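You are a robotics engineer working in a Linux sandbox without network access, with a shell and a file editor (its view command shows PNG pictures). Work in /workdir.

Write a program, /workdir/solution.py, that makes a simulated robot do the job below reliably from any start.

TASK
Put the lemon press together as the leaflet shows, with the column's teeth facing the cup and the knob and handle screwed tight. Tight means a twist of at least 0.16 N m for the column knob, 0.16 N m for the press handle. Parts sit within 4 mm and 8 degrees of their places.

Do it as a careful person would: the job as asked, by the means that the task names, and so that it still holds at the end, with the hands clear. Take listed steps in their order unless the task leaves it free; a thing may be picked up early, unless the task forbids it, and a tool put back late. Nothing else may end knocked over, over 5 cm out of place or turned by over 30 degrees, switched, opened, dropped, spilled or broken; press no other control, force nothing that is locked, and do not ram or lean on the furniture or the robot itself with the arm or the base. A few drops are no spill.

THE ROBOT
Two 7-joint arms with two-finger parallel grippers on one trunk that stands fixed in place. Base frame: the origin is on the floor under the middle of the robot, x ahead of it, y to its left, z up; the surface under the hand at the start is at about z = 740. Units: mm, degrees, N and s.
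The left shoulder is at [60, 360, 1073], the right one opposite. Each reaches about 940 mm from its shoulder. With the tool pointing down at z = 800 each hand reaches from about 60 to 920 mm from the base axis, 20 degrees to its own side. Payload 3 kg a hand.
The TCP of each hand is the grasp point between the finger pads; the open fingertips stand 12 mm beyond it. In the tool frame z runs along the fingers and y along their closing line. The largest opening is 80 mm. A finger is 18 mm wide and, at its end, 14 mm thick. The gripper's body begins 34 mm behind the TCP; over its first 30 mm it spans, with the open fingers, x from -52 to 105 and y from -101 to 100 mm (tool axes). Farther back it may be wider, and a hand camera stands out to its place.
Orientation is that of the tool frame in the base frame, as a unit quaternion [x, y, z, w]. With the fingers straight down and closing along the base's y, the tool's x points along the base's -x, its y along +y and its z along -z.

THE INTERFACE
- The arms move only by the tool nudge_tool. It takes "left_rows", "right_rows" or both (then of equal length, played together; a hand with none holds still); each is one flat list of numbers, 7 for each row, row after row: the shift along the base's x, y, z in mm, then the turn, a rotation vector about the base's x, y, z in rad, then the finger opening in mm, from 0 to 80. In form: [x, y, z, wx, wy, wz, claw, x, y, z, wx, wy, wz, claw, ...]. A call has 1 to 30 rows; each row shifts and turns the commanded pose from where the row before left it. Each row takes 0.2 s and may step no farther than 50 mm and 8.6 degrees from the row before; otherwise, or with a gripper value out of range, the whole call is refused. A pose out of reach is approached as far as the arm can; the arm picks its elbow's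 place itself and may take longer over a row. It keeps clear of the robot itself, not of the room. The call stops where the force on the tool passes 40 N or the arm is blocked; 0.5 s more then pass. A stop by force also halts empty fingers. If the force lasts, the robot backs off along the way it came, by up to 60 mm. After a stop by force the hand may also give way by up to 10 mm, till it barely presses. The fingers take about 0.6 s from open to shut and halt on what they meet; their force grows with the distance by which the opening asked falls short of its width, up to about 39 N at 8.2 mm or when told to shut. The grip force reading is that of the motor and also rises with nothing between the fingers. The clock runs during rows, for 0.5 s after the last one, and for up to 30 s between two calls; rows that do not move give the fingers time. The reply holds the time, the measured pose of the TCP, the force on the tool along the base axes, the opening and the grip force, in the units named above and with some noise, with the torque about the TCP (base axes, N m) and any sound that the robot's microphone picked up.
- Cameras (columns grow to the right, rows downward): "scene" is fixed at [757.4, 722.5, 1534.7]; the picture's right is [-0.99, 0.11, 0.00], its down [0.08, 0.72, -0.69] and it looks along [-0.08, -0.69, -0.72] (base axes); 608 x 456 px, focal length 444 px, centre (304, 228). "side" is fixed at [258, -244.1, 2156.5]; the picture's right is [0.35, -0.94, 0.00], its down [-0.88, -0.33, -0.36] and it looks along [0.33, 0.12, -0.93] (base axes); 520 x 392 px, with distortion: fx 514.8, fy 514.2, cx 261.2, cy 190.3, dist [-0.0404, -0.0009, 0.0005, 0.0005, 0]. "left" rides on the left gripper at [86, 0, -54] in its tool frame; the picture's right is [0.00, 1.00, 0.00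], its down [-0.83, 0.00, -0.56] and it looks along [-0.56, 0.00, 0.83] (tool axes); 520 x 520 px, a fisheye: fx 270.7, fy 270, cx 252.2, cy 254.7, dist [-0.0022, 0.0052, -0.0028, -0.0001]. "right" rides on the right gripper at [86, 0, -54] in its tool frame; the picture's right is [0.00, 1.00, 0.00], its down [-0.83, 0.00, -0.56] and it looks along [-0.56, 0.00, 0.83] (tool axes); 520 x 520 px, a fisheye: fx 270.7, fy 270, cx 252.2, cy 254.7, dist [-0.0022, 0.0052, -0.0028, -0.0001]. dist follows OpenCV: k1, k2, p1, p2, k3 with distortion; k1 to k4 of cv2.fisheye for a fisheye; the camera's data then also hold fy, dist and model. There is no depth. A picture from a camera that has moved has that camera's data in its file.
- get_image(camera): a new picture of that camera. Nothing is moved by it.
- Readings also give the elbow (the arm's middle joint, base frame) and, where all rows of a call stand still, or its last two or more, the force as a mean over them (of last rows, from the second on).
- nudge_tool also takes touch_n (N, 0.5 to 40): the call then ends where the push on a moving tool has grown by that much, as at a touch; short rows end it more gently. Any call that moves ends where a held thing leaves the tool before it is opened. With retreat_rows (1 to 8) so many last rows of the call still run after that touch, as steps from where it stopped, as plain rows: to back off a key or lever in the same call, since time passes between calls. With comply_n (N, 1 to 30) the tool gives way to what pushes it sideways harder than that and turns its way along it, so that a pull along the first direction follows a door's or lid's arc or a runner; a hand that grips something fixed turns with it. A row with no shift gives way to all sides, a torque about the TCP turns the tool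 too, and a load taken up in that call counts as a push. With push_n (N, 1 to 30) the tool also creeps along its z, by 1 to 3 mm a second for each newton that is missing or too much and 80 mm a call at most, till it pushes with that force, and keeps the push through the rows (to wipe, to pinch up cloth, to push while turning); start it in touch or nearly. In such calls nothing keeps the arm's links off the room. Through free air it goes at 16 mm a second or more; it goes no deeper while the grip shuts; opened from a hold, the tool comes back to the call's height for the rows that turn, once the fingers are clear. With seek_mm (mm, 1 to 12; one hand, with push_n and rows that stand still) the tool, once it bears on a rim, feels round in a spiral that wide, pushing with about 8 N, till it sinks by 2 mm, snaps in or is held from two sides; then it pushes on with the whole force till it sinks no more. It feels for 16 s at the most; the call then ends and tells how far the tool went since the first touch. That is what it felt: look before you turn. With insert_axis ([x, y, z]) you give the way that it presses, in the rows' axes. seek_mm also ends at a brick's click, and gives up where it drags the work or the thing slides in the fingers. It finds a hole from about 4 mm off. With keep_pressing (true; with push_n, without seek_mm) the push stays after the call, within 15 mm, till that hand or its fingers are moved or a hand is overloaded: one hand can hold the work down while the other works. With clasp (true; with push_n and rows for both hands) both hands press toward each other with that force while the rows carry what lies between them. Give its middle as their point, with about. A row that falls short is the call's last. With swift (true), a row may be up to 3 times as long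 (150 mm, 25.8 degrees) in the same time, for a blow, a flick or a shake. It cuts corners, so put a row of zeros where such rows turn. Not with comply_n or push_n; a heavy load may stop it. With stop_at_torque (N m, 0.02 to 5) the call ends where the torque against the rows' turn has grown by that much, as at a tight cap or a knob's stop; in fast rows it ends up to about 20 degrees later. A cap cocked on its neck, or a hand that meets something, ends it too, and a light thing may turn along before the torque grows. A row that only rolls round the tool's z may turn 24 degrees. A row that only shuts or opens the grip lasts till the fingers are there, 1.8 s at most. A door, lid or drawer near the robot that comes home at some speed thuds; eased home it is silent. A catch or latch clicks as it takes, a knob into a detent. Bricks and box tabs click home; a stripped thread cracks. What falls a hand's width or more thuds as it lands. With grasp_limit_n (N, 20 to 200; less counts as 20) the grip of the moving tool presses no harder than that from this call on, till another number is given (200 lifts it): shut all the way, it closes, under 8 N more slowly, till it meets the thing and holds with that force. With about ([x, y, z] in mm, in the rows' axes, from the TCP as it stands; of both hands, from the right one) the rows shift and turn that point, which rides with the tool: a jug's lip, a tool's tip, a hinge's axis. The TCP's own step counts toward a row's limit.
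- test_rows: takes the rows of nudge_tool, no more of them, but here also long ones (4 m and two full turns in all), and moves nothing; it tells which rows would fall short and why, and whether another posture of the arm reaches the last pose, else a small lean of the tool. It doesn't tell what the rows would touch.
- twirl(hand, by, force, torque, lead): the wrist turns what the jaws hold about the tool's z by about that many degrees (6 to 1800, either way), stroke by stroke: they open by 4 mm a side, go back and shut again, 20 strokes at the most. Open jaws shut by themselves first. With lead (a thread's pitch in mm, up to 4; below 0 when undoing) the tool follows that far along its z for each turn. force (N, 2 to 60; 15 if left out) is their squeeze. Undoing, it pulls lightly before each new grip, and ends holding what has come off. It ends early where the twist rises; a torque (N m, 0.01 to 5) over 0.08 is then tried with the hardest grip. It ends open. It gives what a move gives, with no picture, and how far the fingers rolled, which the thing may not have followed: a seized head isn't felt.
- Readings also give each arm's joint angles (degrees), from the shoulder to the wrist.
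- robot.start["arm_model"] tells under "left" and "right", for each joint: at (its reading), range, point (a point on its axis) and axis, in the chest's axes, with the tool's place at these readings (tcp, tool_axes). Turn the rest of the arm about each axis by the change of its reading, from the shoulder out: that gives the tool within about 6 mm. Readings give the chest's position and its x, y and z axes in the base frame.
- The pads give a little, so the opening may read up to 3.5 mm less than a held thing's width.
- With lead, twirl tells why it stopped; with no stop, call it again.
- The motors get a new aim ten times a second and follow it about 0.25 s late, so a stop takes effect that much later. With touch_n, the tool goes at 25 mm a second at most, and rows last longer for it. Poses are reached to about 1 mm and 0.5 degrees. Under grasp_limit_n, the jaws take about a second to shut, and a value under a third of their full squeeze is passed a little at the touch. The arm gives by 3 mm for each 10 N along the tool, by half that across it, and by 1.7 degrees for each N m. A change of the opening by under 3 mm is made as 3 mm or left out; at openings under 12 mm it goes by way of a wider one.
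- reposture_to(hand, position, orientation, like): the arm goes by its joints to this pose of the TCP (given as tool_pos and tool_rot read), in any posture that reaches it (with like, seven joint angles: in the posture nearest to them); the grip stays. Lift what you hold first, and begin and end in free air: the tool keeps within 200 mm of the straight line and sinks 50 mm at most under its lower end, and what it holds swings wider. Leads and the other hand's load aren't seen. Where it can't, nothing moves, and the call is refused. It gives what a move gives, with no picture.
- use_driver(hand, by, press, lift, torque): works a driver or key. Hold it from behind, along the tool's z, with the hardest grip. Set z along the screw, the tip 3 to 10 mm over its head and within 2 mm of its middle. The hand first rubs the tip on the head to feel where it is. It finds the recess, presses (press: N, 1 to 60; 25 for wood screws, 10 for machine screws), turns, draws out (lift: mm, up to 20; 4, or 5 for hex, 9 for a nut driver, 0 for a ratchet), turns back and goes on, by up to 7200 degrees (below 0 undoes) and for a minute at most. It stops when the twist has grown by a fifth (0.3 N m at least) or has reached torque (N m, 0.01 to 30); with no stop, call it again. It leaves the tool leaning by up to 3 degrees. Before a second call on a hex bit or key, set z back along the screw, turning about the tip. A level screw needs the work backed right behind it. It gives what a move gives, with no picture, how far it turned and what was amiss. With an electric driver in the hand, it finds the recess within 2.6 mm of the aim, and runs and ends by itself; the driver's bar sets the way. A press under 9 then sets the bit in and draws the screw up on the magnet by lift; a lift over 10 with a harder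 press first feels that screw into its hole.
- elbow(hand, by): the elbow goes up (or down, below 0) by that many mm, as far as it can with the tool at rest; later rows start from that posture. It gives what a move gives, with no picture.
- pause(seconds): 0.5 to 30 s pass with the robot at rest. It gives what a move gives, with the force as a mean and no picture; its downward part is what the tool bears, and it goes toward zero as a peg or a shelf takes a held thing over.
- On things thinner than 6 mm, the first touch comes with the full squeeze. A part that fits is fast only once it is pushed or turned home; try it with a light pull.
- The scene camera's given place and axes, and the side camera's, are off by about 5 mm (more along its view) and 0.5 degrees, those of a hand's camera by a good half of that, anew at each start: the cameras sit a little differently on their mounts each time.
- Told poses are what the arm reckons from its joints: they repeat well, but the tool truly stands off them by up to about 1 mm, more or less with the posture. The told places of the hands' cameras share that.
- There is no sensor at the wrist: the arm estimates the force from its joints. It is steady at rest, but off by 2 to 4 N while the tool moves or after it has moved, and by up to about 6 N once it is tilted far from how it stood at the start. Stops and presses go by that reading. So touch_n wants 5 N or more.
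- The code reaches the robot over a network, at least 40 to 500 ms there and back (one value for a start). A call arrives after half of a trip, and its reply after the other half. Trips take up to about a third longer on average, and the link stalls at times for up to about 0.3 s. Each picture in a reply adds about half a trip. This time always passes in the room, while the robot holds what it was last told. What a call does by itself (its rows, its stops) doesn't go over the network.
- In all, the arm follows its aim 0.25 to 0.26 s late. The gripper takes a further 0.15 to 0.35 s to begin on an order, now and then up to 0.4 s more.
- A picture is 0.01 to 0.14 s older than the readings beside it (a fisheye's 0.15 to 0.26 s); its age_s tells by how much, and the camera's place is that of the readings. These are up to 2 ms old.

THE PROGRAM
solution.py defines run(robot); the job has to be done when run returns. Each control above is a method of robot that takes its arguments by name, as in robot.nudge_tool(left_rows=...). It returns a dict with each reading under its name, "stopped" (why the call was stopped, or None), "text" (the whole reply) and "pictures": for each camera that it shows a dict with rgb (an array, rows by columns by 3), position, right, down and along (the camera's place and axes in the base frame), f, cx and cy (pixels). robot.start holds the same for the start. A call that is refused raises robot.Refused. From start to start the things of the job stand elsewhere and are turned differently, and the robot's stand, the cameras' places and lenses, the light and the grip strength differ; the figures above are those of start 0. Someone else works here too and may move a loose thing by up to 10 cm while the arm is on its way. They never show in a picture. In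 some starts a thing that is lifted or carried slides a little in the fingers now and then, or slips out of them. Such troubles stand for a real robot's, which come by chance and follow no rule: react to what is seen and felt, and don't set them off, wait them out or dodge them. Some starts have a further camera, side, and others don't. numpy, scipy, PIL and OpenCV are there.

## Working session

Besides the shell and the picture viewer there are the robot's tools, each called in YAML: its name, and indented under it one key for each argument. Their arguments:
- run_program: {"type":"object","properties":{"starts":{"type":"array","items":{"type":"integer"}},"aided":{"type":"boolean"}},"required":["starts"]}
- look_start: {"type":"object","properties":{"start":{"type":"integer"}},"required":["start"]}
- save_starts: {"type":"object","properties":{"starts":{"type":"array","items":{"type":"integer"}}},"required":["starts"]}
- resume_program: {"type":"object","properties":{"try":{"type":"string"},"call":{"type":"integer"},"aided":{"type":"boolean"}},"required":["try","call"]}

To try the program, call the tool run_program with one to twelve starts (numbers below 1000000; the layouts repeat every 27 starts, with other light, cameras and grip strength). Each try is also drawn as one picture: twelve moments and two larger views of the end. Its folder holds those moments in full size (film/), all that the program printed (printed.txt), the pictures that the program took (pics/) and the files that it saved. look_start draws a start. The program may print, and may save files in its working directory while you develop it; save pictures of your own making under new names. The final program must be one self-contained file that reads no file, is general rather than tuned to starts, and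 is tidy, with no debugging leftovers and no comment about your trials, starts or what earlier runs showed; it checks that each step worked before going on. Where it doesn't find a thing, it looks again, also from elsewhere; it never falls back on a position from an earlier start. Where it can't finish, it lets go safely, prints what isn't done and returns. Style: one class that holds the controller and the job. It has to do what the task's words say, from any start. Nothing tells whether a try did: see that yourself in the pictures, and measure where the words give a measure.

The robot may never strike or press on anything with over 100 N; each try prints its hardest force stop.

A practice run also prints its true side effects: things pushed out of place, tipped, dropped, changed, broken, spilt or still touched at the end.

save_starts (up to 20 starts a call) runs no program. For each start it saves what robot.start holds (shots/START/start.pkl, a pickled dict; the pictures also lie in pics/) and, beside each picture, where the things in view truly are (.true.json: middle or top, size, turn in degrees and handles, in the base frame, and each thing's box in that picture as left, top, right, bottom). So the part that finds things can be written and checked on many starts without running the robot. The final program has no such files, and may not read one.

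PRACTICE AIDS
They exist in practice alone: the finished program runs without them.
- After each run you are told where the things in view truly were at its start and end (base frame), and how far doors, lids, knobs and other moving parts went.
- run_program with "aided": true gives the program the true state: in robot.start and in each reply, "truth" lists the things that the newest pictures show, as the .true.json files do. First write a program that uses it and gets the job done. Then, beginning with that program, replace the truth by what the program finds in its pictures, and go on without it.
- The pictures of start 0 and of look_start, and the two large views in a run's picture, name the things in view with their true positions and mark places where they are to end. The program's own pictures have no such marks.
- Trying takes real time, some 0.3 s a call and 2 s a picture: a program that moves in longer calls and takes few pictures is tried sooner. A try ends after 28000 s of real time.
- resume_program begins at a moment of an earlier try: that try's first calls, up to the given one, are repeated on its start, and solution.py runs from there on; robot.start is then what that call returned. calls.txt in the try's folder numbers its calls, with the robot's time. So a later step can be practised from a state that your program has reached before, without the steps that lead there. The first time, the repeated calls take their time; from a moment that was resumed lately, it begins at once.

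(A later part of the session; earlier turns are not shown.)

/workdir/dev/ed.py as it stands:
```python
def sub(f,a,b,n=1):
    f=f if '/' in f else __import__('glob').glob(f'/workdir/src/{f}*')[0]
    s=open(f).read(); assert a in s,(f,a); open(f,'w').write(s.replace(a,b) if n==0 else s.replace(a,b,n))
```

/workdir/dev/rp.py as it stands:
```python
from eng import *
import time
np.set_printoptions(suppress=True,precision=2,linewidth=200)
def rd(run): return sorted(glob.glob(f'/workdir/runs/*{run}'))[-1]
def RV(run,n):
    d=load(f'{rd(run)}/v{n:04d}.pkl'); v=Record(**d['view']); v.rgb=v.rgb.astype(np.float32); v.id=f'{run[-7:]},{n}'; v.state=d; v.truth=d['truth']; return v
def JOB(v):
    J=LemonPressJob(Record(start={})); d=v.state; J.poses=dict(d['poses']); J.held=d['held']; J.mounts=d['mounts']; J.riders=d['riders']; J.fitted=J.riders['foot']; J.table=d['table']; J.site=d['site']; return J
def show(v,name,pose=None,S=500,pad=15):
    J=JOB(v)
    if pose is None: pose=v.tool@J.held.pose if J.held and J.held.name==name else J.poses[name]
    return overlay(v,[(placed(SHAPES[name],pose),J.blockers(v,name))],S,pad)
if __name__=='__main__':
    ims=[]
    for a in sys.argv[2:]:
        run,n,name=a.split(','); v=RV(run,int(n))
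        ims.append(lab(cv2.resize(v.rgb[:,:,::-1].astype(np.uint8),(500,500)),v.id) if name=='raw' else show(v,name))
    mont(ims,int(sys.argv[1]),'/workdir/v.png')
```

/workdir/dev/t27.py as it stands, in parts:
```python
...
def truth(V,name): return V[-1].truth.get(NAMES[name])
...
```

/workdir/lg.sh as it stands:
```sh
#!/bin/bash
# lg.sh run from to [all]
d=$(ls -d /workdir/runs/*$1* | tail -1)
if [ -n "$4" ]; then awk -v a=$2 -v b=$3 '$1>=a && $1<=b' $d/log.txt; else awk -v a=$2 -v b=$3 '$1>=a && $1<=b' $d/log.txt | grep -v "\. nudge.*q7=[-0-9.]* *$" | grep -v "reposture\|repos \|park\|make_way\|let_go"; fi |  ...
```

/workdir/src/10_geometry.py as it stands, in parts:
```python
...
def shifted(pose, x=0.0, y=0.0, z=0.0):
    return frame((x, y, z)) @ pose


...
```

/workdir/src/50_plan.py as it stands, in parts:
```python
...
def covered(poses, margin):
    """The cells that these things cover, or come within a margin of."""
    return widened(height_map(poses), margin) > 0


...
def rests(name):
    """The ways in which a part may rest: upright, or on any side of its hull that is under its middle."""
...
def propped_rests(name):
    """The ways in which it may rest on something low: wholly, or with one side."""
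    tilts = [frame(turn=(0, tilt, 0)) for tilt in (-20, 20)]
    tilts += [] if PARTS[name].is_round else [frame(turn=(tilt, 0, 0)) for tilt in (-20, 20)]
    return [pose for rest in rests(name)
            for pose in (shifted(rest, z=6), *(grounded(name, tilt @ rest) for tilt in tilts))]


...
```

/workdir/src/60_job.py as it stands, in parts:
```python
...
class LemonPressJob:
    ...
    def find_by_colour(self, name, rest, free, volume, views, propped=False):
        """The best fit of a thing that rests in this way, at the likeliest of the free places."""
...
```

run_program:
  starts: [108,109,110,111,112,113,114,115,116,117,118,119]
  aided: true

```text
start 108: the program ran to its end; ended at 1183 s after 701 calls; force stops 0; side effects: none; picture: runs/050_start108/film.png
truly, at the start (base frame, mm): press foot middle [658.0, -35.0, 776.0], turned 79.0 degrees; juice cup middle [717.0, 247.0, 766.0], turned 120.0 degrees; toothed column middle [921.0, 132.0, 847.0], turned -25.0 degrees; ring arm middle [665.0, 130.0, 753.0], turned 74.0 degrees; juice funnel middle [686.0, -394.0, 764.0], turned -154.0 degrees; strainer cone middle [815.0, -142.0, 758.0], turned 98.0 degrees; return spring middle [756.0, 394.0, 758.0], turned 61.0 degrees; press head middle [686.0, -234.0, 763.0], turned 161.0 degrees; column knob middle [788.0, 52.0, 750.0], turned 87.0 degrees; press handle middle [889.0, 64.0, 833.0], turned -115.0 degrees; press leaflet middle [976.0, -304.0, 873.0], turned -88.0 degrees
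truly, at the end (base frame, mm): press foot middle [656.0, -73.0, 776.0], turned -80.0 degrees; juice cup middle [631.0, -79.0, 778.0], turned 100.0 degrees; toothed column middle [700.0, -66.0, 853.0], turned -81.0 degrees; ring arm middle [652.0, -73.0, 848.0], turned -81.0 degrees; juice funnel middle [633.0, -88.0, 837.0], turned -80.0 degrees; strainer cone middle [631.0, -77.0, 868.0], turned 92.0 degrees; return spring middle [700.0, -66.0, 880.0], turned 25.0 degrees; press head middle [659.0, -81.0, 920.0], turned -82.0 degrees; column knob middle [699.0, -66.0, 952.0], turned 111.0 degrees; press handle middle [704.0, -108.0, 991.0], turned -172.0 degrees
The press is put together.
calls 701 wall 1438s aside:foot | aside:handle

start 109: the program ran to its end; ended at 1206 s after 718 calls; force stops 0; side effects: none; picture: runs/050_start109/film.png
truly, at the start (base frame, mm): press foot middle [770.0, 86.0, 776.0], turned -86.0 degrees; juice cup middle [716.0, 432.0, 766.0], turned 133.0 degrees; toothed column middle [840.0, 392.0, 847.0], turned -3.0 degrees; ring arm middle [659.0, 297.0, 753.0], turned -132.0 degrees; juice funnel middle [666.0, -376.0, 764.0], turned 150.0 degrees; strainer cone middle [720.0, -202.0, 758.0], turned -55.0 degrees; return spring middle [788.0, 228.0, 758.0], turned 22.0 degrees; press head middle [675.0, -59.0, 763.0], turned 72.0 degrees; column knob middle [568.0, -217.0, 750.0], turned -101.0 degrees; press handle middle [836.0, 317.0, 833.0], turned -93.0 degrees
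truly, at the end (base frame, mm): press foot middle [683.0, 111.0, 776.0], turned -120.0 degrees; juice cup middle [663.0, 124.0, 778.0], turned 103.0 degrees; toothed column middle [722.0, 89.0, 853.0], turned -121.0 degrees; ring arm middle [680.0, 114.0, 848.0], turned -121.0 degrees; juice funnel middle [657.0, 116.0, 837.0], turned -121.0 degrees; strainer cone middle [662.0, 126.0, 868.0], turned -26.0 degrees; return spring middle [723.0, 89.0, 880.0], turned 80.0 degrees; press head middle [681.0, 104.0, 921.0], turned -123.0 degrees; column knob middle [722.0, 89.0, 952.0], turned -72.0 degrees; press handle middle [698.0, 54.0, 991.0], turned -122.0 degrees
The press is put together.
calls 718 wall 1500s aside:foot

start 110: the program ran to its end; ended at 1420 s after 748 calls; force stops 0; side effects: none; picture: runs/050_start110/film.png
truly, at the start (base frame, mm): press foot middle [696.0, 22.0, 776.0], turned 17.0 degrees; juice cup middle [720.0, 401.0, 766.0], turned 66.0 degrees; toothed column middle [782.0, 268.0, 847.0], turned 10.0 degrees; ring arm middle [631.0, 222.0, 753.0], turned 118.0 degrees; juice funnel middle [723.0, -384.0, 764.0], turned -80.0 degrees; strainer cone middle [773.0, -224.0, 758.0], turned -63.0 degrees; return spring middle [839.0, 93.0, 758.0], turned 30.0 degrees; press head middle [641.0, -209.0, 763.0], turned -97.0 degrees; column knob middle [652.0, -113.0, 750.0], turned -173.0 degrees; press handle middle [795.0, 194.0, 833.0], turned -80.0 degrees; drying block middle [788.0, 234.0, 764.0], turned -80.0 degrees; press leaflet middle [973.0, -350.0, 873.0], turned -88.0 degrees
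truly, at the end (base frame, mm): press foot middle [663.0, 68.0, 776.0], turned -20.0 degrees; juice cup middle [655.0, 45.0, 778.0], turned 32.0 degrees; toothed column middle [678.0, 111.0, 853.0], turned -21.0 degrees; ring arm middle [661.0, 65.0, 848.0], turned -21.0 degrees; juice funnel middle [664.0, 42.0, 837.0], turned -21.0 degrees; strainer cone middle [653.0, 47.0, 868.0], turned -71.0 degrees; return spring middle [679.0, 112.0, 880.0], turned 9.0 degrees; press head middle [671.0, 67.0, 920.0], turned -22.0 degrees; column knob middle [678.0, 110.0, 952.0], turned -136.0 degrees; press handle middle [716.0, 93.0, 991.0], turned -97.0 degrees
Looking again: the column slipped out of the fingers.
The press is put together.
calls 748 wall 1549s aside:spring | aside:foot | !!@131

start 111: the program ran to its end; ended at 1321 s after 771 calls; force stops 0; side effects: none; picture: runs/050_start111/film.png
truly, at the start (base frame, mm): press foot middle [709.0, 59.0, 776.0], turned -106.0 degrees; juice cup middle [658.0, 459.0, 766.0], turned 132.0 degrees; toothed column middle [802.0, 340.0, 847.0], turned 22.0 degrees; ring arm middle [623.0, 293.0, 753.0], turned 25.0 degrees; juice funnel middle [719.0, -317.0, 764.0], turned -50.0 degrees; strainer cone middle [779.0, -137.0, 758.0], turned -138.0 degrees; return spring middle [826.0, 180.0, 758.0], turned -72.0 degrees; press head middle [656.0, -149.0, 763.0], turned 168.0 degrees; column knob middle [613.0, -265.0, 750.0], turned 5.0 degrees; press handle middle [830.0, 271.0, 833.0], turned -68.0 degrees; drying block middle [815.0, 308.0, 764.0], turned -68.0 degrees
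truly, at the end (base frame, mm): press foot middle [657.0, 8.0, 776.0], turned -100.0 degrees; juice cup middle [632.0, 13.0, 778.0], turned 91.0 degrees; toothed column middle [701.0, 1.0, 853.0], turned -101.0 degrees; ring arm middle [653.0, 10.0, 848.0], turned -101.0 degrees; juice funnel middle [630.0, 2.0, 837.0], turned -101.0 degrees; strainer cone middle [631.0, 13.0, 868.0], turned -154.0 degrees; return spring middle [702.0, 0.0, 880.0], turned -130.0 degrees; press head middle [657.0, 0.0, 920.0], turned -102.0 degrees; column knob middle [700.0, 0.0, 952.0], turned 25.0 degrees; press handle middle [690.0, -41.0, 991.0], turned -102.0 degrees
Looking again: the cup slipped out of the fingers.
Looking again: the column slipped out of the fingers.
The press is put together.
calls 771 wall 1571s aside:foot | !!@72 | !!@114

start 112: the program ran to its end; ended at 452 s after 213 calls; force stops 0; side effects: none; picture: runs/050_start112/film.png
truly, at the start (base frame, mm): press foot middle [690.0, 76.0, 776.0], turned -27.0 degrees; juice cup middle [701.0, 474.0, 766.0], turned 77.0 degrees; toothed column middle [772.0, 346.0, 847.0], turned -12.0 degrees; ring arm middle [626.0, 312.0, 753.0], turned 92.0 degrees; juice funnel middle [678.0, -299.0, 764.0], turned 152.0 degrees; strainer cone middle [883.0, 117.0, 758.0], turned -36.0 degrees; return spring middle [866.0, 346.0, 758.0], turned 80.0 degrees; press head middle [745.0, -109.0, 763.0], turned 109.0 degrees; column knob middle [610.0, -147.0, 750.0], turned -120.0 degrees; press handle middle [756.0, 273.0, 833.0], turned -102.0 degrees; press leaflet middle [948.0, -263.0, 873.0], turned -89.0 degrees
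truly, at the end (base frame, mm): press foot middle [657.0, 13.0, 776.0], turned -79.0 degrees; juice cup middle [638.0, -16.0, 783.0], turned 21.0 degrees; toothed column middle [772.0, 346.0, 847.0], turned -12.0 degrees; ring arm middle [626.0, 312.0, 753.0], turned 92.0 degrees; juice funnel middle [678.0, -299.0, 764.0], turned 152.0 degrees; strainer cone middle [883.0, 117.0, 758.0], turned -36.0 degrees; return spring middle [866.0, 346.0, 758.0], turned 80.0 degrees; press head middle [745.0, -109.0, 763.0], turned 109.0 degrees; column knob middle [610.0, -147.0, 750.0], turned -120.0 degrees; press handle middle [756.0, 273.0, 833.0], turned -102.0 degrees
Looking again: the cup slipped out of the fingers.
Looking again: the cup slipped out of the fingers.
Stopped: the cameras did not find the cup. Not fitted: cup, column, arm, funnel, strainer, spring, head, knob, handle.
calls 213 wall 993s aside:foot | !!@66 | aside:cup | !!@141 | !!@213

start 113: the program ran to its end; ended at 1330 s after 715 calls; force stops 0; side effects: none; picture: runs/050_start113/film.png
truly, at the start (base frame, mm): press foot middle [715.0, -33.0, 776.0], turned -93.0 degrees; juice cup middle [716.0, 322.0, 766.0], turned 99.0 degrees; toothed column middle [882.0, 268.0, 847.0], turned 5.0 degrees; ring arm middle [673.0, 141.0, 753.0], turned -19.0 degrees; juice funnel middle [646.0, -416.0, 764.0], turned 24.0 degrees; strainer cone middle [808.0, -194.0, 758.0], turned 78.0 degrees; return spring middle [642.0, 315.0, 758.0], turned -139.0 degrees; press head middle [681.0, -275.0, 763.0], turned 99.0 degrees; column knob middle [828.0, -305.0, 750.0], turned -112.0 degrees; press handle middle [889.0, 193.0, 833.0], turned -85.0 degrees; drying block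 middle [886.0, 233.0, 764.0], turned -85.0 degrees
truly, at the end (base frame, mm): press foot middle [679.0, -53.0, 776.0], turned -80.0 degrees; juice cup middle [655.0, -58.0, 778.0], turned 63.0 degrees; toothed column middle [723.0, -45.0, 853.0], turned -81.0 degrees; ring arm middle [675.0, -53.0, 848.0], turned -80.0 degrees; juice funnel middle [656.0, -67.0, 836.0], turned -80.0 degrees; strainer cone middle [653.0, -56.0, 867.0], turned 87.0 degrees; return spring middle [722.0, -45.0, 880.0], turned -174.0 degrees; press head middle [682.0, -61.0, 920.0], turned -81.0 degrees; column knob middle [723.0, -45.0, 952.0], turned 17.0 degrees; press handle middle [727.0, -87.0, 991.0], turned -111.0 degrees
The press is put together.
calls 715 wall 1445s aside:foot | aside:handle

start 114: the program ran to its end; ended at 1262 s after 737 calls; force stops 0; side effects: none; picture: runs/050_start114/film.png
truly, at the start (base frame, mm): press foot middle [702.0, -1.0, 776.0], turned -103.0 degrees; juice cup middle [616.0, 390.0, 766.0], turned -130.0 degrees; toothed column middle [882.0, 161.0, 847.0], turned 11.0 degrees; ring arm middle [695.0, 236.0, 753.0], turned -52.0 degrees; juice funnel middle [668.0, -392.0, 764.0], turned -58.0 degrees; strainer cone middle [767.0, -198.0, 758.0], turned -175.0 degrees; return spring middle [737.0, 383.0, 758.0], turned -85.0 degrees; press head middle [648.0, -174.0, 763.0], turned -89.0 degrees; column knob middle [814.0, -330.0, 750.0], turned 129.0 degrees; press handle middle [896.0, 87.0, 833.0], turned -79.0 degrees; drying block middle [889.0, 126.0, 764.0], turned -79.0 degrees; press leaflet middle [972.0, -294.0, 873.0], turned -88.0 degrees
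truly, at the end (base frame, mm): press foot middle [659.0, 30.0, 776.0], turned -100.0 degrees; juice cup middle [635.0, 34.0, 778.0], turned -168.0 degrees; toothed column middle [703.0, 22.0, 853.0], turned -101.0 degrees; ring arm middle [655.0, 32.0, 849.0], turned -101.0 degrees; juice funnel middle [632.0, 25.0, 837.0], turned -101.0 degrees; strainer cone middle [633.0, 36.0, 868.0], turned 174.0 degrees; return spring middle [704.0, 23.0, 880.0], turned -113.0 degrees; press head middle [659.0, 23.0, 921.0], turned -103.0 degrees; column knob middle [703.0, 22.0, 952.0], turned -107.0 degrees; press handle middle [693.0, -18.0, 991.0], turned -118.0 degrees
Looking again: the cup is not where it was.
The press is put together.
calls 737 wall 1536s aside:foot | !!@52 | aside:handle

start 115: the program ran to its end; ended at 1482 s after 827 calls; force stops 0; side effects: none; picture: runs/050_start115/film.png
truly, at the start (base frame, mm): press foot middle [725.0, 9.0, 776.0], turned -2.0 degrees; juice cup middle [933.0, 304.0, 766.0], turned 79.0 degrees; toothed column middle [827.0, 264.0, 847.0], turned -14.0 degrees; ring arm middle [659.0, 268.0, 753.0], turned -148.0 degrees; juice funnel middle [768.0, -383.0, 764.0], turned -84.0 degrees; strainer cone middle [798.0, -156.0, 758.0], turned -1.0 degrees; return spring middle [910.0, 98.0, 758.0], turned 107.0 degrees; press head middle [633.0, -165.0, 763.0], turned -171.0 degrees; column knob middle [826.0, -255.0, 750.0], turned -33.0 degrees; press handle middle [809.0, 191.0, 833.0], turned -104.0 degrees; drying block middle [819.0, 230.0, 764.0], turned -104.0 degrees; press leaflet middle [979.0, -291.0, 873.0], turned -90.0 degrees
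truly, at the end (base frame, mm): press foot middle [656.0, 58.0, 776.0], turned -80.0 degrees; juice cup middle [631.0, 55.0, 778.0], turned 89.0 degrees; toothed column middle [700.0, 66.0, 853.0], turned -81.0 degrees; ring arm middle [651.0, 58.0, 848.0], turned -81.0 degrees; juice funnel middle [633.0, 44.0, 837.0], turned -81.0 degrees; strainer cone middle [631.0, 56.0, 868.0], turned 8.0 degrees; return spring middle [701.0, 66.0, 880.0], turned 146.0 degrees; press head middle [659.0, 50.0, 920.0], turned -82.0 degrees; column knob middle [699.0, 66.0, 952.0], turned 80.0 degrees; press handle middle [704.0, 23.0, 991.0], turned -127.0 degrees
Looking again: the cup is not where it was.
The press is put together.
calls 827 wall 1605s aside:handle | aside:spring | aside:foot | aside:column | !!@141 | aside:column

start 116: the program ran to its end; ended at 1409 s after 777 calls; force stops 0; side effects: none; picture: runs/050_start116/film.png
truly, at the start (base frame, mm): press foot middle [658.0, 16.0, 776.0], turned -144.0 degrees; juice cup middle [839.0, 419.0, 766.0], turned 62.0 degrees; toothed column middle [852.0, 272.0, 847.0], turned -20.0 degrees; ring arm middle [712.0, 236.0, 753.0], turned -3.0 degrees; juice funnel middle [679.0, -381.0, 764.0], turned 18.0 degrees; strainer cone middle [805.0, -176.0, 758.0], turned -150.0 degrees; return spring middle [822.0, 98.0, 758.0], turned 18.0 degrees; press head middle [648.0, -185.0, 763.0], turned -69.0 degrees; column knob middle [818.0, -377.0, 750.0], turned -87.0 degrees; press handle middle [827.0, 201.0, 833.0], turned -110.0 degrees; drying block middle [840.0, 239.0, 764.0], turned -110.0 degrees
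truly, at the end (base frame, mm): press foot middle [663.0, 24.0, 776.0], turned -20.0 degrees; juice cup middle [655.0, 1.0, 778.0], turned -40.0 degrees; toothed column middle [678.0, 65.0, 853.0], turned -20.0 degrees; ring arm middle [661.0, 20.0, 848.0], turned -20.0 degrees; juice funnel middle [664.0, -4.0, 836.0], turned -20.0 degrees; strainer cone middle [653.0, -2.0, 867.0], turned -125.0 degrees; return spring middle [677.0, 64.0, 880.0], turned -33.0 degrees; press head middle [672.0, 22.0, 920.0], turned -21.0 degrees; column knob middle [678.0, 65.0, 952.0], turned 88.0 degrees; press handle middle [716.0, 48.0, 991.0], turned -111.0 degrees
Looking again: the foot is not where it was.
Looking again: the cup slipped out of the fingers.
The press is put together.
calls 777 wall 1618s aside:foot | !!@25 | aside:foot | !!@93 | aside:handle

start 117: the program ran to its end; ended at 1271 s after 716 calls; force stops 0; side effects: none; picture: runs/050_start117/film.png
truly, at the start (base frame, mm): press foot middle [866.0, 55.0, 776.0], turned 108.0 degrees; juice cup middle [635.0, -15.0, 766.0], turned -6.0 degrees; toothed column middle [805.0, 267.0, 847.0], turned -6.0 degrees; ring arm middle [645.0, 204.0, 753.0], turned 74.0 degrees; juice funnel middle [802.0, -331.0, 764.0], turned -146.0 degrees; strainer cone middle [759.0, -133.0, 758.0], turned 69.0 degrees; return spring middle [661.0, 338.0, 758.0], turned 136.0 degrees; press head middle [629.0, -351.0, 763.0], turned -22.0 degrees; column knob middle [653.0, -112.0, 750.0], turned 107.0 degrees; press handle middle [797.0, 193.0, 833.0], turned -96.0 degrees; drying block middle [801.0, 232.0, 764.0], turned -96.0 degrees
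truly, at the end (base frame, mm): press foot middle [657.0, 102.0, 776.0], turned -80.0 degrees; juice cup middle [633.0, 98.0, 778.0], turned 4.0 degrees; toothed column middle [701.0, 110.0, 853.0], turned -81.0 degrees; ring arm middle [653.0, 102.0, 848.0], turned -81.0 degrees; juice funnel middle [634.0, 89.0, 837.0], turned -81.0 degrees; strainer cone middle [632.0, 99.0, 868.0], turned 93.0 degrees; return spring middle [700.0, 110.0, 880.0], turned 116.0 degrees; press head middle [660.0, 94.0, 920.0], turned -82.0 degrees; column knob middle [701.0, 110.0, 952.0], turned 116.0 degrees; press handle middle [705.0, 68.0, 991.0], turned -112.0 degrees
The press is put together.
calls 716 wall 1537s aside:arm | aside:foot

start 118: the program ran to its end; ended at 1360 s after 719 calls; force stops 0; side effects: none; picture: runs/050_start118/film.png
truly, at the start (base frame, mm): press foot middle [916.0, 148.0, 776.0], turned 109.0 degrees; juice cup middle [678.0, 440.0, 766.0], turned 104.0 degrees; toothed column middle [803.0, 381.0, 847.0], turned -2.0 degrees; ring arm middle [653.0, 226.0, 753.0], turned -172.0 degrees; juice funnel middle [728.0, -156.0, 764.0], turned -3.0 degrees; strainer cone middle [785.0, -28.0, 758.0], turned 1.0 degrees; return spring middle [693.0, -18.0, 758.0], turned -140.0 degrees; press head middle [597.0, -55.0, 763.0], turned -177.0 degrees; column knob middle [698.0, -305.0, 750.0], turned 73.0 degrees; press handle middle [800.0, 306.0, 833.0], turned -92.0 degrees; drying block middle [802.0, 346.0, 764.0], turned -92.0 degrees; press leaflet middle [965.0, -170.0, 873.0], turned -91.0 degrees
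truly, at the end (base frame, mm): press foot middle [661.0, 64.0, 776.0], turned -120.0 degrees; juice cup middle [640.0, 77.0, 778.0], turned 74.0 degrees; toothed column middle [700.0, 42.0, 853.0], turned -121.0 degrees; ring arm middle [657.0, 67.0, 848.0], turned -121.0 degrees; juice funnel middle [634.0, 67.0, 837.0], turned -120.0 degrees; strainer cone middle [640.0, 78.0, 868.0], turned -60.0 degrees; return spring middle [700.0, 42.0, 880.0], turned -143.0 degrees; press head middle [658.0, 57.0, 921.0], turned -123.0 degrees; column knob middle [699.0, 42.0, 952.0], turned 101.0 degrees; press handle middle [676.0, 7.0, 991.0], turned -122.0 degrees
The press is put together.
calls 719 wall 1568s aside:spring | aside:foot

start 119: the program ran to its end; ended at 1211 s after 730 calls; force stops 0; side effects: none; picture: runs/050_start119/film.png
truly, at the start (base frame, mm): press foot middle [774.0, -19.0, 776.0], turned -93.0 degrees; juice cup middle [725.0, 501.0, 766.0], turned 86.0 degrees; toothed column middle [776.0, 352.0, 847.0], turned 20.0 degrees; ring arm middle [637.0, 292.0, 753.0], turned 156.0 degrees; juice funnel middle [667.0, -337.0, 764.0], turned 154.0 degrees; strainer cone middle [903.0, 132.0, 758.0], turned 2.0 degrees; return spring middle [616.0, -52.0, 758.0], turned 63.0 degrees; press head middle [704.0, -179.0, 763.0], turned -159.0 degrees; column knob middle [818.0, -307.0, 750.0], turned 71.0 degrees; press handle middle [801.0, 282.0, 833.0], turned -70.0 degrees; drying block middle [788.0, 319.0, 764.0], turned -70.0 degrees
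truly, at the end (base frame, mm): press foot middle [693.0, 34.0, 776.0], turned -140.0 degrees; juice cup middle [678.0, 53.0, 778.0], turned 52.0 degrees; toothed column middle [722.0, 0.0, 853.0], turned -140.0 degrees; ring arm middle [690.0, 38.0, 848.0], turned -140.0 degrees; juice funnel middle [669.0, 46.0, 837.0], turned -139.0 degrees; strainer cone middle [677.0, 53.0, 868.0], turned 28.0 degrees; return spring middle [723.0, 1.0, 880.0], turned 74.0 degrees; press head middle [687.0, 28.0, 920.0], turned -141.0 degrees; column knob middle [721.0, 1.0, 952.0], turned 170.0 degrees; press handle middle [687.0, -25.0, 991.0], turned -96.0 degrees
The press is put together.
calls 730 wall 1487s aside:strainer | aside:foot
```

```bash
cd /workdir; export OMP_NUM_THREADS=1; W=230 ./lg.sh 050_start112 52 213 | grep -v " fit m\|leaflet\|block\|locate \(arm\|head\|strainer\|funnel\|spring\|knob\)" | cut -c1-230 | head -70; ls runs/050_start112/v01[4-9]* | tr '\n' ' ' | sed 's/runs.050_start112.//g'
```

```text
 53 113.4 > watch v53
 53 113.4 < watch = None 
 54 113.4 locate cup [v54] [4 0.30 0.30 3] 20 = 0.70 (700.7,473.8,740.2 y-0.0 t0.2) ERR(-0.3,-0.2,0.1 y-77) truetilt 0 z740.0
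 56 117.5 . nudge l (700.6,474.1,780.4 y30.1 t0.2) g76.0/0 F[0.6, -1.2, 0.0] T[0.09, 0.19, 0.0] q7=35.4 {'touch_n': 8} 
 57 119.3 < grasp = None 
 57 119.3 > lift <cup left cost 0.0 goal(632.1,10.1,752.5 y-35.0 t0.2) hold(-0.0,0.0,40.0 y30.0 t0.0)>
 59 120.9 locate_held [v59] = None inhand [ 0.6 -0.2 39.9] world(699.8,473.9,762.6 y-0.1 t0.2) ERR(-0.0,-0.2,0.6 y-77) truetilt 0 z762.0
 59 120.9 < lift = None 
 59 120.9 > lower <cup left cost 0.0 goal(632.1,10.1,752.5 y-35.0 t0.2) hold(-0.0,0.0,40.0 y30.0 t0.0)>
 61 128.4 . nudge l (637.5,34.9,866.9 y0.0 t0.1) g25.7/0 F[1.0, -0.4, -0.6] T[0.04, 0.21, 0.16] q7=47.2 STOP row 24 (left hand): the held thing left the tool; the commanded pose is now the measured one 
 62 130.0 . pause l (637.4,34.8,866.8 y0.0 t0.1) g0.0/28 F[0.4, -0.6, -0.6] T[0.07, 0.16, 0.16] q7=47.1 {'seconds': 1} 
 66 135.2 !! the cup slipped out of the fingers
 68 139.4 > survey 0
 91 177.8 locate foot [v76 v89 v74 v86] [6 0.30 0.01 4] 18 = 0.77 (700.8,22.3,740.3 y-80.0 t0.2) ERR(-0.5,-0.4,0.1 y-0) truetilt 0 z740.0
 91 177.8 find_on_press cup [v76 v89 v74 v86] = m0.38 s0.68(631.0,8.7,754.6 y-80.0 t0.5) 
 91 177.8 locate cup [v76 v89 v70 v74] [2 0.30 0.01 2] 4 = 0.81 (642.2,73.1,752.3 y-42.5 t26.2) ERR(-0.8,-0.7,5.9 y-97) truetilt 26 z735.0
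 91 177.8 search cup [arr arr] [v70 v72 v74 v76 v81 v83 v86 v89] = None (642.2,73.1,752.3 y-42.5 t26.2) ERR(-0.8,-0.7,5.9 y-97) truetilt 26 z735.0 cpu24
 91 177.8 > take_stock [v76 v89 v74 v86]
 91 177.8 < take_stock = None 
 91 177.8 < survey = None cpu35
 92 177.8 feasible [<cup left cost 3.4 goal(655.0,175.0,740.0 y-60.0 t0.0) hold(0.0,0.0,40.0 y-60.0 t0.0)> = <cup left cost 3.4 goal(655.0,175.0,740.0 y-60.0 t0.0) hold(0.0,0.0,40.0 y-60.0 t0.0)> 
 92 177.8 next_plan = <cup left cost 3.4 goal(655.0,175.0,740.0 y-60.0 t0.0) hold(0.0,0.0,40.0 y-60.0 t0.0)> cpu4
 92 177.8 > carry_out <cup left cost 3.4 goal(655.0,175.0,740.0 y-60.0 t0.0) hold(0.0,0.0,40.0 y-60.0 t0.0)>
 92 177.8 > grasp <cup left cost 3.4 goal(655.0,175.0,740.0 y-60.0 t0.0) hold(0.0,0.0,40.0 y-60.0 t0.0)>
 94 212.6 > watch v94
 94 212.6 < watch = None 
 95 212.6 locate cup [v95] [4 0.30 0.30 3] 20 = 0.71 (642.5,73.6,751.9 y-42.6 t25.6) ERR(-0.6,-0.5,5.7 y-98) truetilt 26 z735.0
 98 218.2 . nudge l (638.8,91.0,788.5 y-102.7 t25.8) g76.0/0 F[0.2, -1.3, -2.3] T[0.12, 0.15, 0.02] q7=-87.9 {'touch_n': 8} 
 100 221.0 < grasp = None 
 100 221.0 > lift <cup left cost 3.4 goal(655.0,175.0,740.0 y-60.0 t0.0) hold(0.0,0.0,40.0 y-60.0 t0.0)>
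 102 222.6 locate_held [v102] = None inhand [-0.6 -0.2 39.6] world(642.4,73.8,773.6 y-42.6 t25.9) ERR(-0.6,0.9,6.3 y-98) truetilt 26 z756.0
 102 222.6 < lift = None 
 102 222.6 > lower <cup left cost 3.4 goal(655.0,175.0,740.0 y-60.0 t0.0) hold(0.0,0.0,40.0 y-60.0 t0.0)>
 106 227.8 locate_held [v106] = None inhand [-0. -0.1 39.4] world(655.6,175.0,772.7 y-60.1 t0.2) ERR(-0.5,-0.2,0.7 y-101) truetilt 0 z772.0
 108 231.6 . nudge l (655.0,174.8,780.2 y-119.7 t0.6) g55.0/36 F[0.0, -1.5, 0.0] T[0.11, 0.17, 0.1] q7=-85.2 {'touch_n': 7} STOP row 8 (left hand): TOUCH
 109 233.2 . pause l (655.0,174.8,780.2 y-119.6 t0.6) g55.0/36 F[-0.1, -1.6, -0.1] T[0.11, 0.16, 0.1] q7=-85.2 {'seconds': 1} 
 110 233.2 locate_held [v110] = None inhand [-0.1 -0. 39.5] world(655.1,175.1,740.7 y-60.0 t0.3) ERR(0.0,-0.1,0.6 y-101) truetilt 0 z740.0
 110 233.2 < lower = (655.1,175.1,740.7 y-60.0 t0.3) 
 120 247.7 locate cup [v116 v118] [1.50 1.50 2 2] 16 = 0.72 (654.7,174.8,740.9 y-60.0 t0.2) ERR(-0.3,-0.2,0.7 y-101) truetilt 0 z740.0
 120 247.7 < carry_out = None 
 120 247.7 hindrances cup = [] 
 121 247.7 feasible [<cup left cost 0.0 goal(631.9,10.2,752.4 y-80.0 t0.2) hold(0.0,0.0,40.0 y90.0 t0.0)> = <cup left cost 0.0 goal(631.9,10.2,752.4 y-80.0 t0.2) hold(0.0,0.0,40.0 y90.0 t0.0)> 
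 121 247.7 next_plan = <cup left cost 0.0 goal(631.9,10.2,752.4 y-80.0 t0.2) hold(0.0,0.0,40.0 y90.0 t0.0)> 
 121 247.7 > carry_out <cup left cost 0.0 goal(631.9,10.2,752.4 y-80.0 t0.2) hold(0.0,0.0,40.0 y90.0 t0.0)>
 121 247.7 > grasp <cup left cost 0.0 goal(631.9,10.2,752.4 y-80.0 t0.2) hold(0.0,0.0,40.0 y90.0 t0.0)>
 123 252.8 > watch v123
 123 252.8 < watch = None 
 124 252.8 locate cup [v124] [4 0.30 0.30 3] 20 = 0.76 (654.5,174.7,740.9 y-60.0 t0.2) ERR(-0.5,-0.2,0.7 y-101) truetilt 0 z740.0
 126 257.2 . nudge l (654.6,174.6,781.3 y30.2 t0.2) g76.0/0 F[-1.0, -0.4, -1.1] T[0.08, -0.08, 0.17] q7=70.4 {'touch_n': 8} 
 127 259.1 < grasp = None 
 127 259.1 > lift <cup left cost 0.0 goal(631.9,10.2,752.4 y-80.0 t0.2) hold(0.0,0.0,40.0 y90.0 t0.0)>
 129 260.7 locate_held [v129] = None inhand [-0. 0. 40.4] world(654.7,174.6,762.8 y-59.8 t0.4) ERR(-1.2,-0.3,0.6 y-101) truetilt 0 z762.0
 129 260.7 < lift = None 
 129 260.7 > lower <cup left cost 0.0 goal(631.9,10.2,752.4 y-80.0 t0.2) hold(0.0,0.0,40.0 y90.0 t0.0)>
 136 271.1 . nudge l (632.2,8.2,814.1 y10.0 t0.6) g4.3/36 F[2.5, -0.7, 0.7] T[0.15, 0.32, 0.03] q7=63.8 STOP row 3 (left hand): the held thing left the tool; the commanded pose is now the measured one 
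 137 272.8 . pause l (633.1,9.4,815.1 y10.1 t0.7) g3.9/36 F[1.6, 0.9, -1.0] T[0.1, 0.32, -0.01] q7=63.7 {'seconds': 1} 
 141 278.8 !! the cup slipped out of the fingers
 143 283.6 > survey 0
 166 322.6 locate foot [v151 v164 v149 v161] [6 0.30 0.01 4] 18 = 0.65 (700.9,21.1,740.5 y-79.4 t0.2) ERR(-0.3,-0.1,0.3 y-0) truetilt 0 z740.0
 166 322.6 find_on_press cup [v151 v164 v149 v161] = m0.34 s0.67(630.9,7.7,752.5 y-79.4 t3.2) 
 166 322.6 search cup [arr arr] [v145 v147 v149 v151 v156 v158 v161 v164] = None cpu24
 189 385.9 locate foot [v187 v174 v184 v179] [6 0.30 0.01 4] 18 = 0.61 (701.2,21.2,740.4 y-79.4 t0.2) ERR(-0.0,0.0,0.2 y-0) truetilt 0 z740.0
 189 385.9 find_on_press cup [v187 v174 v184 v179] = m0.30 s0.68(632.2,8.6,751.6 y-79.4 t1.0) 
 189 385.9 search cup [arr arr] [v168 v170 v172 v174 v179 v181 v184 v187] = None cpu24
 213 452.0 locate foot [v197 v211 v195 v191] [6 0.30 0.01 4] 18 = 0.68 (701.1,21.3,740.3 y-79.4 t0.2) ERR(-0.1,0.1,0.1 y-0) truetilt 0 z740.0
 213 452.0 find_on_press cup [v197 v211 v195 v191] = m0.40 s0.74(631.3,10.3,753.3 y-79.4 t3.9) 
 213 452.0 search cup [arr arr] [v191 v193 v195 v197 v202 v205 v208 v211] = None cpu21
 213 452.0 !! the cameras did not find the cup
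v0145.pkl v0147.pkl v0149.pkl v0151.pkl v0156.pkl v0158.pkl v0161.pkl v0164.pkl v0168.pkl v0170.pkl v0172.pkl v0174.pkl v0179.pkl v0181.pkl v0184.pkl v0187.pkl v0191.pkl v0193.pkl v0195.pkl v0197.pkl 
```

```bash
cd /workdir/dev; export OMP_NUM_THREADS=1; python3 rp.py 3 050_start112,149,raw 050_start112,151,raw 050_start112,161,raw 050_start112,164,raw 050_start112,174,raw 050_start112,211,raw; python3 - <<'E'
from rp import *
print(RV('050_start112',164).truth['juice cup'])
E
cd ..; W=230 ./lg.sh 050_start112 129 143 all | grep -v " fit m"
```

```text
{'name': 'juice cup', 'centre': [638.0, -16.0, 783.0], 'size': [56.0, 55.0, 52.0], 'yaw': 21.0, 'tilt': 0, 'foot_top_z': [757.0, 809.0]}
 129 260.7 locate_held [v129] = None inhand [-0. 0. 40.4] world(654.7,174.6,762.8 y-59.8 t0.4) ERR(-1.2,-0.3,0.6 y-101) truetilt 0 z762.0
 129 260.7 < lift = None 
 129 260.7 > lower <cup left cost 0.0 goal(631.9,10.2,752.4 y-80.0 t0.2) hold(0.0,0.0,40.0 y90.0 t0.0)>
 130 262.4 . nudge l (654.1,175.2,839.6 y30.2 t0.2) g55.4/36 F[1.6, -0.8, -0.8] T[0.14, 0.27, 0.1] q7=68.1 
 131 265.6 . nudge l (640.8,-38.6,839.4 y10.0 t0.7) g55.4/36 F[-0.4, 0.0, -0.4] T[-0.06, 0.14, 0.05] q7=64.7 
 133 267.7 . nudge l (623.1,59.8,839.7 y10.0 t0.2) g55.4/36 F[-1.1, -0.8, -0.8] T[0.25, -0.02, 0.01] q7=61.0 
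 135 269.4 . nudge l (631.4,9.3,848.8 y10.0 t0.4) g55.4/36 F[-0.7, -0.7, -0.1] T[-0.02, -0.02, -0.03] q7=62.6 
 136 271.1 . nudge l (632.2,8.2,814.1 y10.0 t0.6) g4.3/36 F[2.5, -0.7, 0.7] T[0.15, 0.32, 0.03] q7=63.8 STOP row 3 (left hand): the held thing left the tool; the commanded pose is now the measured one 
 137 272.8 . pause l (633.1,9.4,815.1 y10.1 t0.7) g3.9/36 F[1.6, 0.9, -1.0] T[0.1, 0.32, -0.01] q7=63.7 {'seconds': 1} 
 137 272.8 > let_go 
 138 274.1 . nudge l (633.0,9.4,814.8 y10.1 t0.7) g4.3/22 F[1.5, 0.9, -0.9] T[0.11, 0.31, -0.01] q7=63.7 
 139 275.5 . nudge l (633.1,9.5,815.1 y10.1 t0.7) g4.7/2 F[1.5, 1.4, -0.2] T[0.07, 0.33, 0.01] q7=63.7 
 140 276.9 . nudge l (633.0,9.4,815.0 y10.1 t0.7) g64.0/0 F[1.3, 1.1, -0.9] T[0.1, 0.33, 0.01] q7=63.7 
 141 278.8 . nudge l (633.1,9.8,860.0 y10.1 t0.7) g64.0/0 F[1.2, -0.8, -1.6] T[0.0, 0.04, 0.0] q7=62.0 
 141 278.8 < let_go = None 
 141 278.8 !! the cup slipped out of the fingers
 141 278.8 > park left
 142 280.8 . nudge l (632.8,9.1,1030.1 y10.1 t0.7) g64.0/0 F[0.7, 0.0, -1.7] T[0.1, 0.05, -0.01] q7=56.2 
 143 283.6 . repos l (420.3,400.4,1090.1 y-0.2 t0.3) g64.0/0 F[-1.2, -2.6, -0.7] T[0.31, -0.28, 0.1] q7=-21.4 {'position': [420.0, 400.0, 1090.0], 'like': [-49.0, -18.7, 0.4, 146.2, 0.2, 52.5, -48.7], 'orientation': [0.0, 1.0, 0.0
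 143 283.6 < park = None 
 143 283.6 > survey 0
 143 283.6 > park right
 143 283.6 < park = None 
```

View /workdir/v.png

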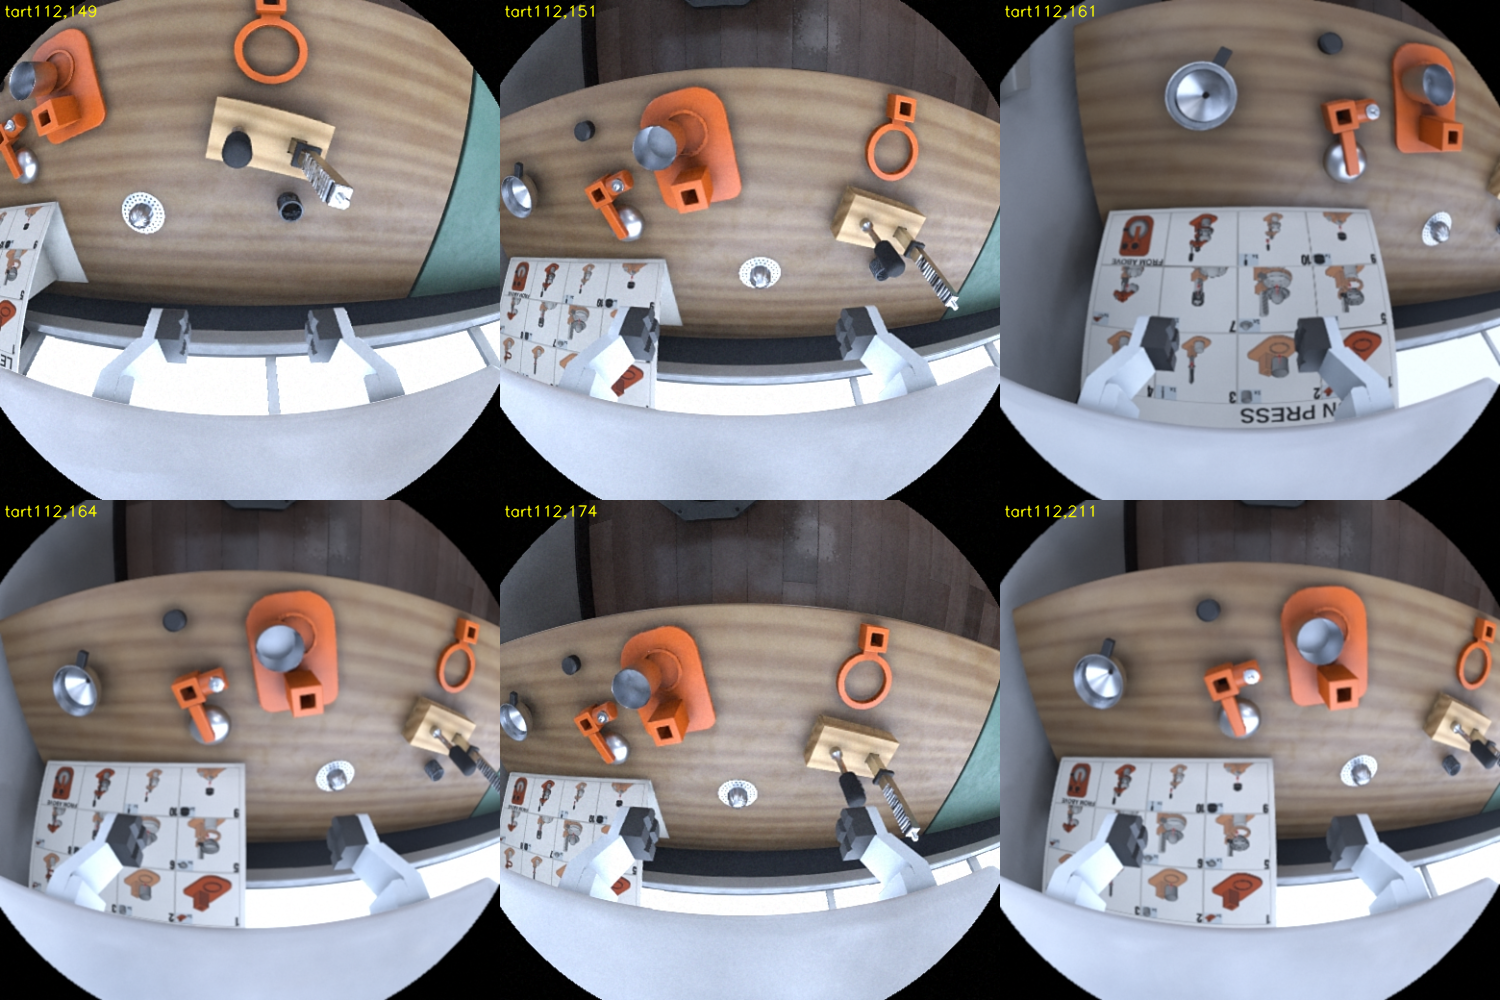

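```bash
cd /workdir; export OMP_NUM_THREADS=1; python3 - <<'E'
import sys; sys.path.insert(0,'dev')
from ed import sub
sub('60','''            results += [self.find_by_colour(name, rest, free, volumes[1], views, True) for rest in propped_rests(name)]
''','''            ways = [(rest, free) for rest in propped_rests(name)]
            ways += [(shifted(rest, z=level), free & covered({ledge: self.poses[ledge]}, 4))
                     for ledge, level in LEDGES.items() if ledge in self.poses for rest in rests(name)]
            results += [self.find_by_colour(name, *way, volumes[1], views, True) for way in ways if way[1].any()]
''')
sub('50','''JOLTED = dict(  ''','''LEDGES = dict(foot=14, block=36)                                # the heights at which a part may land on these
JOLTED = dict(  ''')
E
cd dev; python3 t16.py 050_start112 cup 145 147 149 151 156 158 161 164; python3 t16.py 050_start112 cup 168 170 172 174 179 181 184 187; python3 t16.py 050_start112 cup 191 193 195 197 202 205 208 211; cat t27.py
```

```text
23s {'name': 'juice cup', 'centre': [638.0, -16.0, 783.0], 'size': [56.0, 55.0, 52.0], 'yaw': 21.0, 'tilt': 0, 'foot_top_z': [757.0, 809.0]}
0.76 [639. -16. 780.] [0.   0.01 1.  ]
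0.76 [639. -16. 780.] [0. 0. 1.]
0.76 [639. -16. 780.] [0.   0.01 1.  ]
0.76 [639. -16. 780.] [-0.    0.01  1.  ]
0.75 [639. -16. 780.] [0.   0.01 1.  ]
0.75 [639. -16. 780.] [0.   0.01 1.  ]
cup left cost 3.2 pick lean0 put lean0 goal [655. 175. 740.] t0 base None 3s
21s {'name': 'juice cup', 'centre': [638.0, -16.0, 783.0], 'size': [56.0, 55.0, 52.0], 'yaw': 21.0, 'tilt': 0, 'foot_top_z': [757.0, 809.0]}
0.77 [638. -16. 781.] [-0.    0.01  1.  ]
0.77 [638. -16. 781.] [-0.    0.01  1.  ]
0.77 [638. -16. 781.] [-0.    0.01  1.  ]
0.77 [638. -16. 781.] [-0.    0.01  1.  ]
0.77 [638. -16. 781.] [-0.    0.01  1.  ]
0.77 [638. -16. 781.] [-0.    0.01  1.  ]
cup left cost 3.2 pick lean1 put lean0 goal [655. 175. 740.] t0 base None 4s
24s {'name': 'juice cup', 'centre': [638.0, -16.0, 783.0], 'size': [56.0, 55.0, 52.0], 'yaw': 21.0, 'tilt': 0, 'foot_top_z': [757.0, 809.0]}
0.79 [638. -16. 780.] [ 0.01 -0.    1.  ]
0.78 [639. -16. 780.] [0. 0. 1.]
0.78 [639. -16. 780.] [0. 0. 1.]
0.78 [639. -16. 780.] [0. 0. 1.]
0.78 [638. -16. 780.] [ 0.01 -0.    1.  ]
0.77 [639. -16. 780.] [0.01 0.   1.  ]
cup left cost 3.2 pick lean0 put lean0 goal [655. 175. 740.] t0 base None 4s
"""offline search + plan for every drop"""
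from t16 import *
import re
def events(run):
    L=open(rd(run)+'/log.txt').read()
    for m in re.finditer(r'^ *(\d+) .*!! the (\w+) slipped',L,re.M):
        n,name=int(m.group(1)),m.group(2)
        s=re.search(r'^ *(\d+) .*search '+name+' .?arr',L[m.end():],re.M)
        if not s: continue
        ids=[i for i in range(n,int(s.group(1))+1) if os.path.exists(f'{rd(run)}/v{i:04d}.pkl')]
        yield name,ids
def case(run,name,ids):
    V=views(run,ids); J=JOB2(V[-1]); J.poses.pop(name,None); return V,J
def truth(V,name): return V[-1].truth.get(NAMES[name])
def mid(name,p): c=CLOUDS[name]; return apply(p,((c.min(0)+c.max(0))/2)[None])[0]
if __name__=='__main__':
  ims=[]
  for a in sys.argv[1:]:
    run,_,only=a.partition(':')
    for name,ids in events(run):
        if only and name!=only: continue
        V,J=case(run,name,ids); t=truth(V,name); vol=tone_volume(V[:8]),tone_volume(V[:8],J.table); t0=time.time()
        om=J.measure; log=[]; J.measure=lambda *a:(log.append(om(*a)),log[-1])[1]
        J.search(name,vol,V); p=J.poses.get(name); dt=time.time()-t0; m=log[-1].match; best=max(r.match for r in log)
        out=f"{run} {name}@{ids[0]} true {t['centre']} t{t['tilt']} | {dt:.0f}s best {best:.2f} "
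        if p is not None:
            out+=f"m{m:.2f} err {length(mid(name,p)-t['centre']):.0f} t{tilt_of(p):.0f} -> {desc(J.next_plan())}"
        print(out,flush=True)
        q=p if p is not None and length(mid(name,p)-t['centre'])<20 else standing(*t['centre'])@frame(-CLOUDS[name].mean(0))
        ims+=[overlay(v,[(placed(SHAPES[name],q),J.blockers(v,name))],300,30) for v in nearest(V,q)[:2]]
  mont(ims,4,'/workdir/v.png')
```

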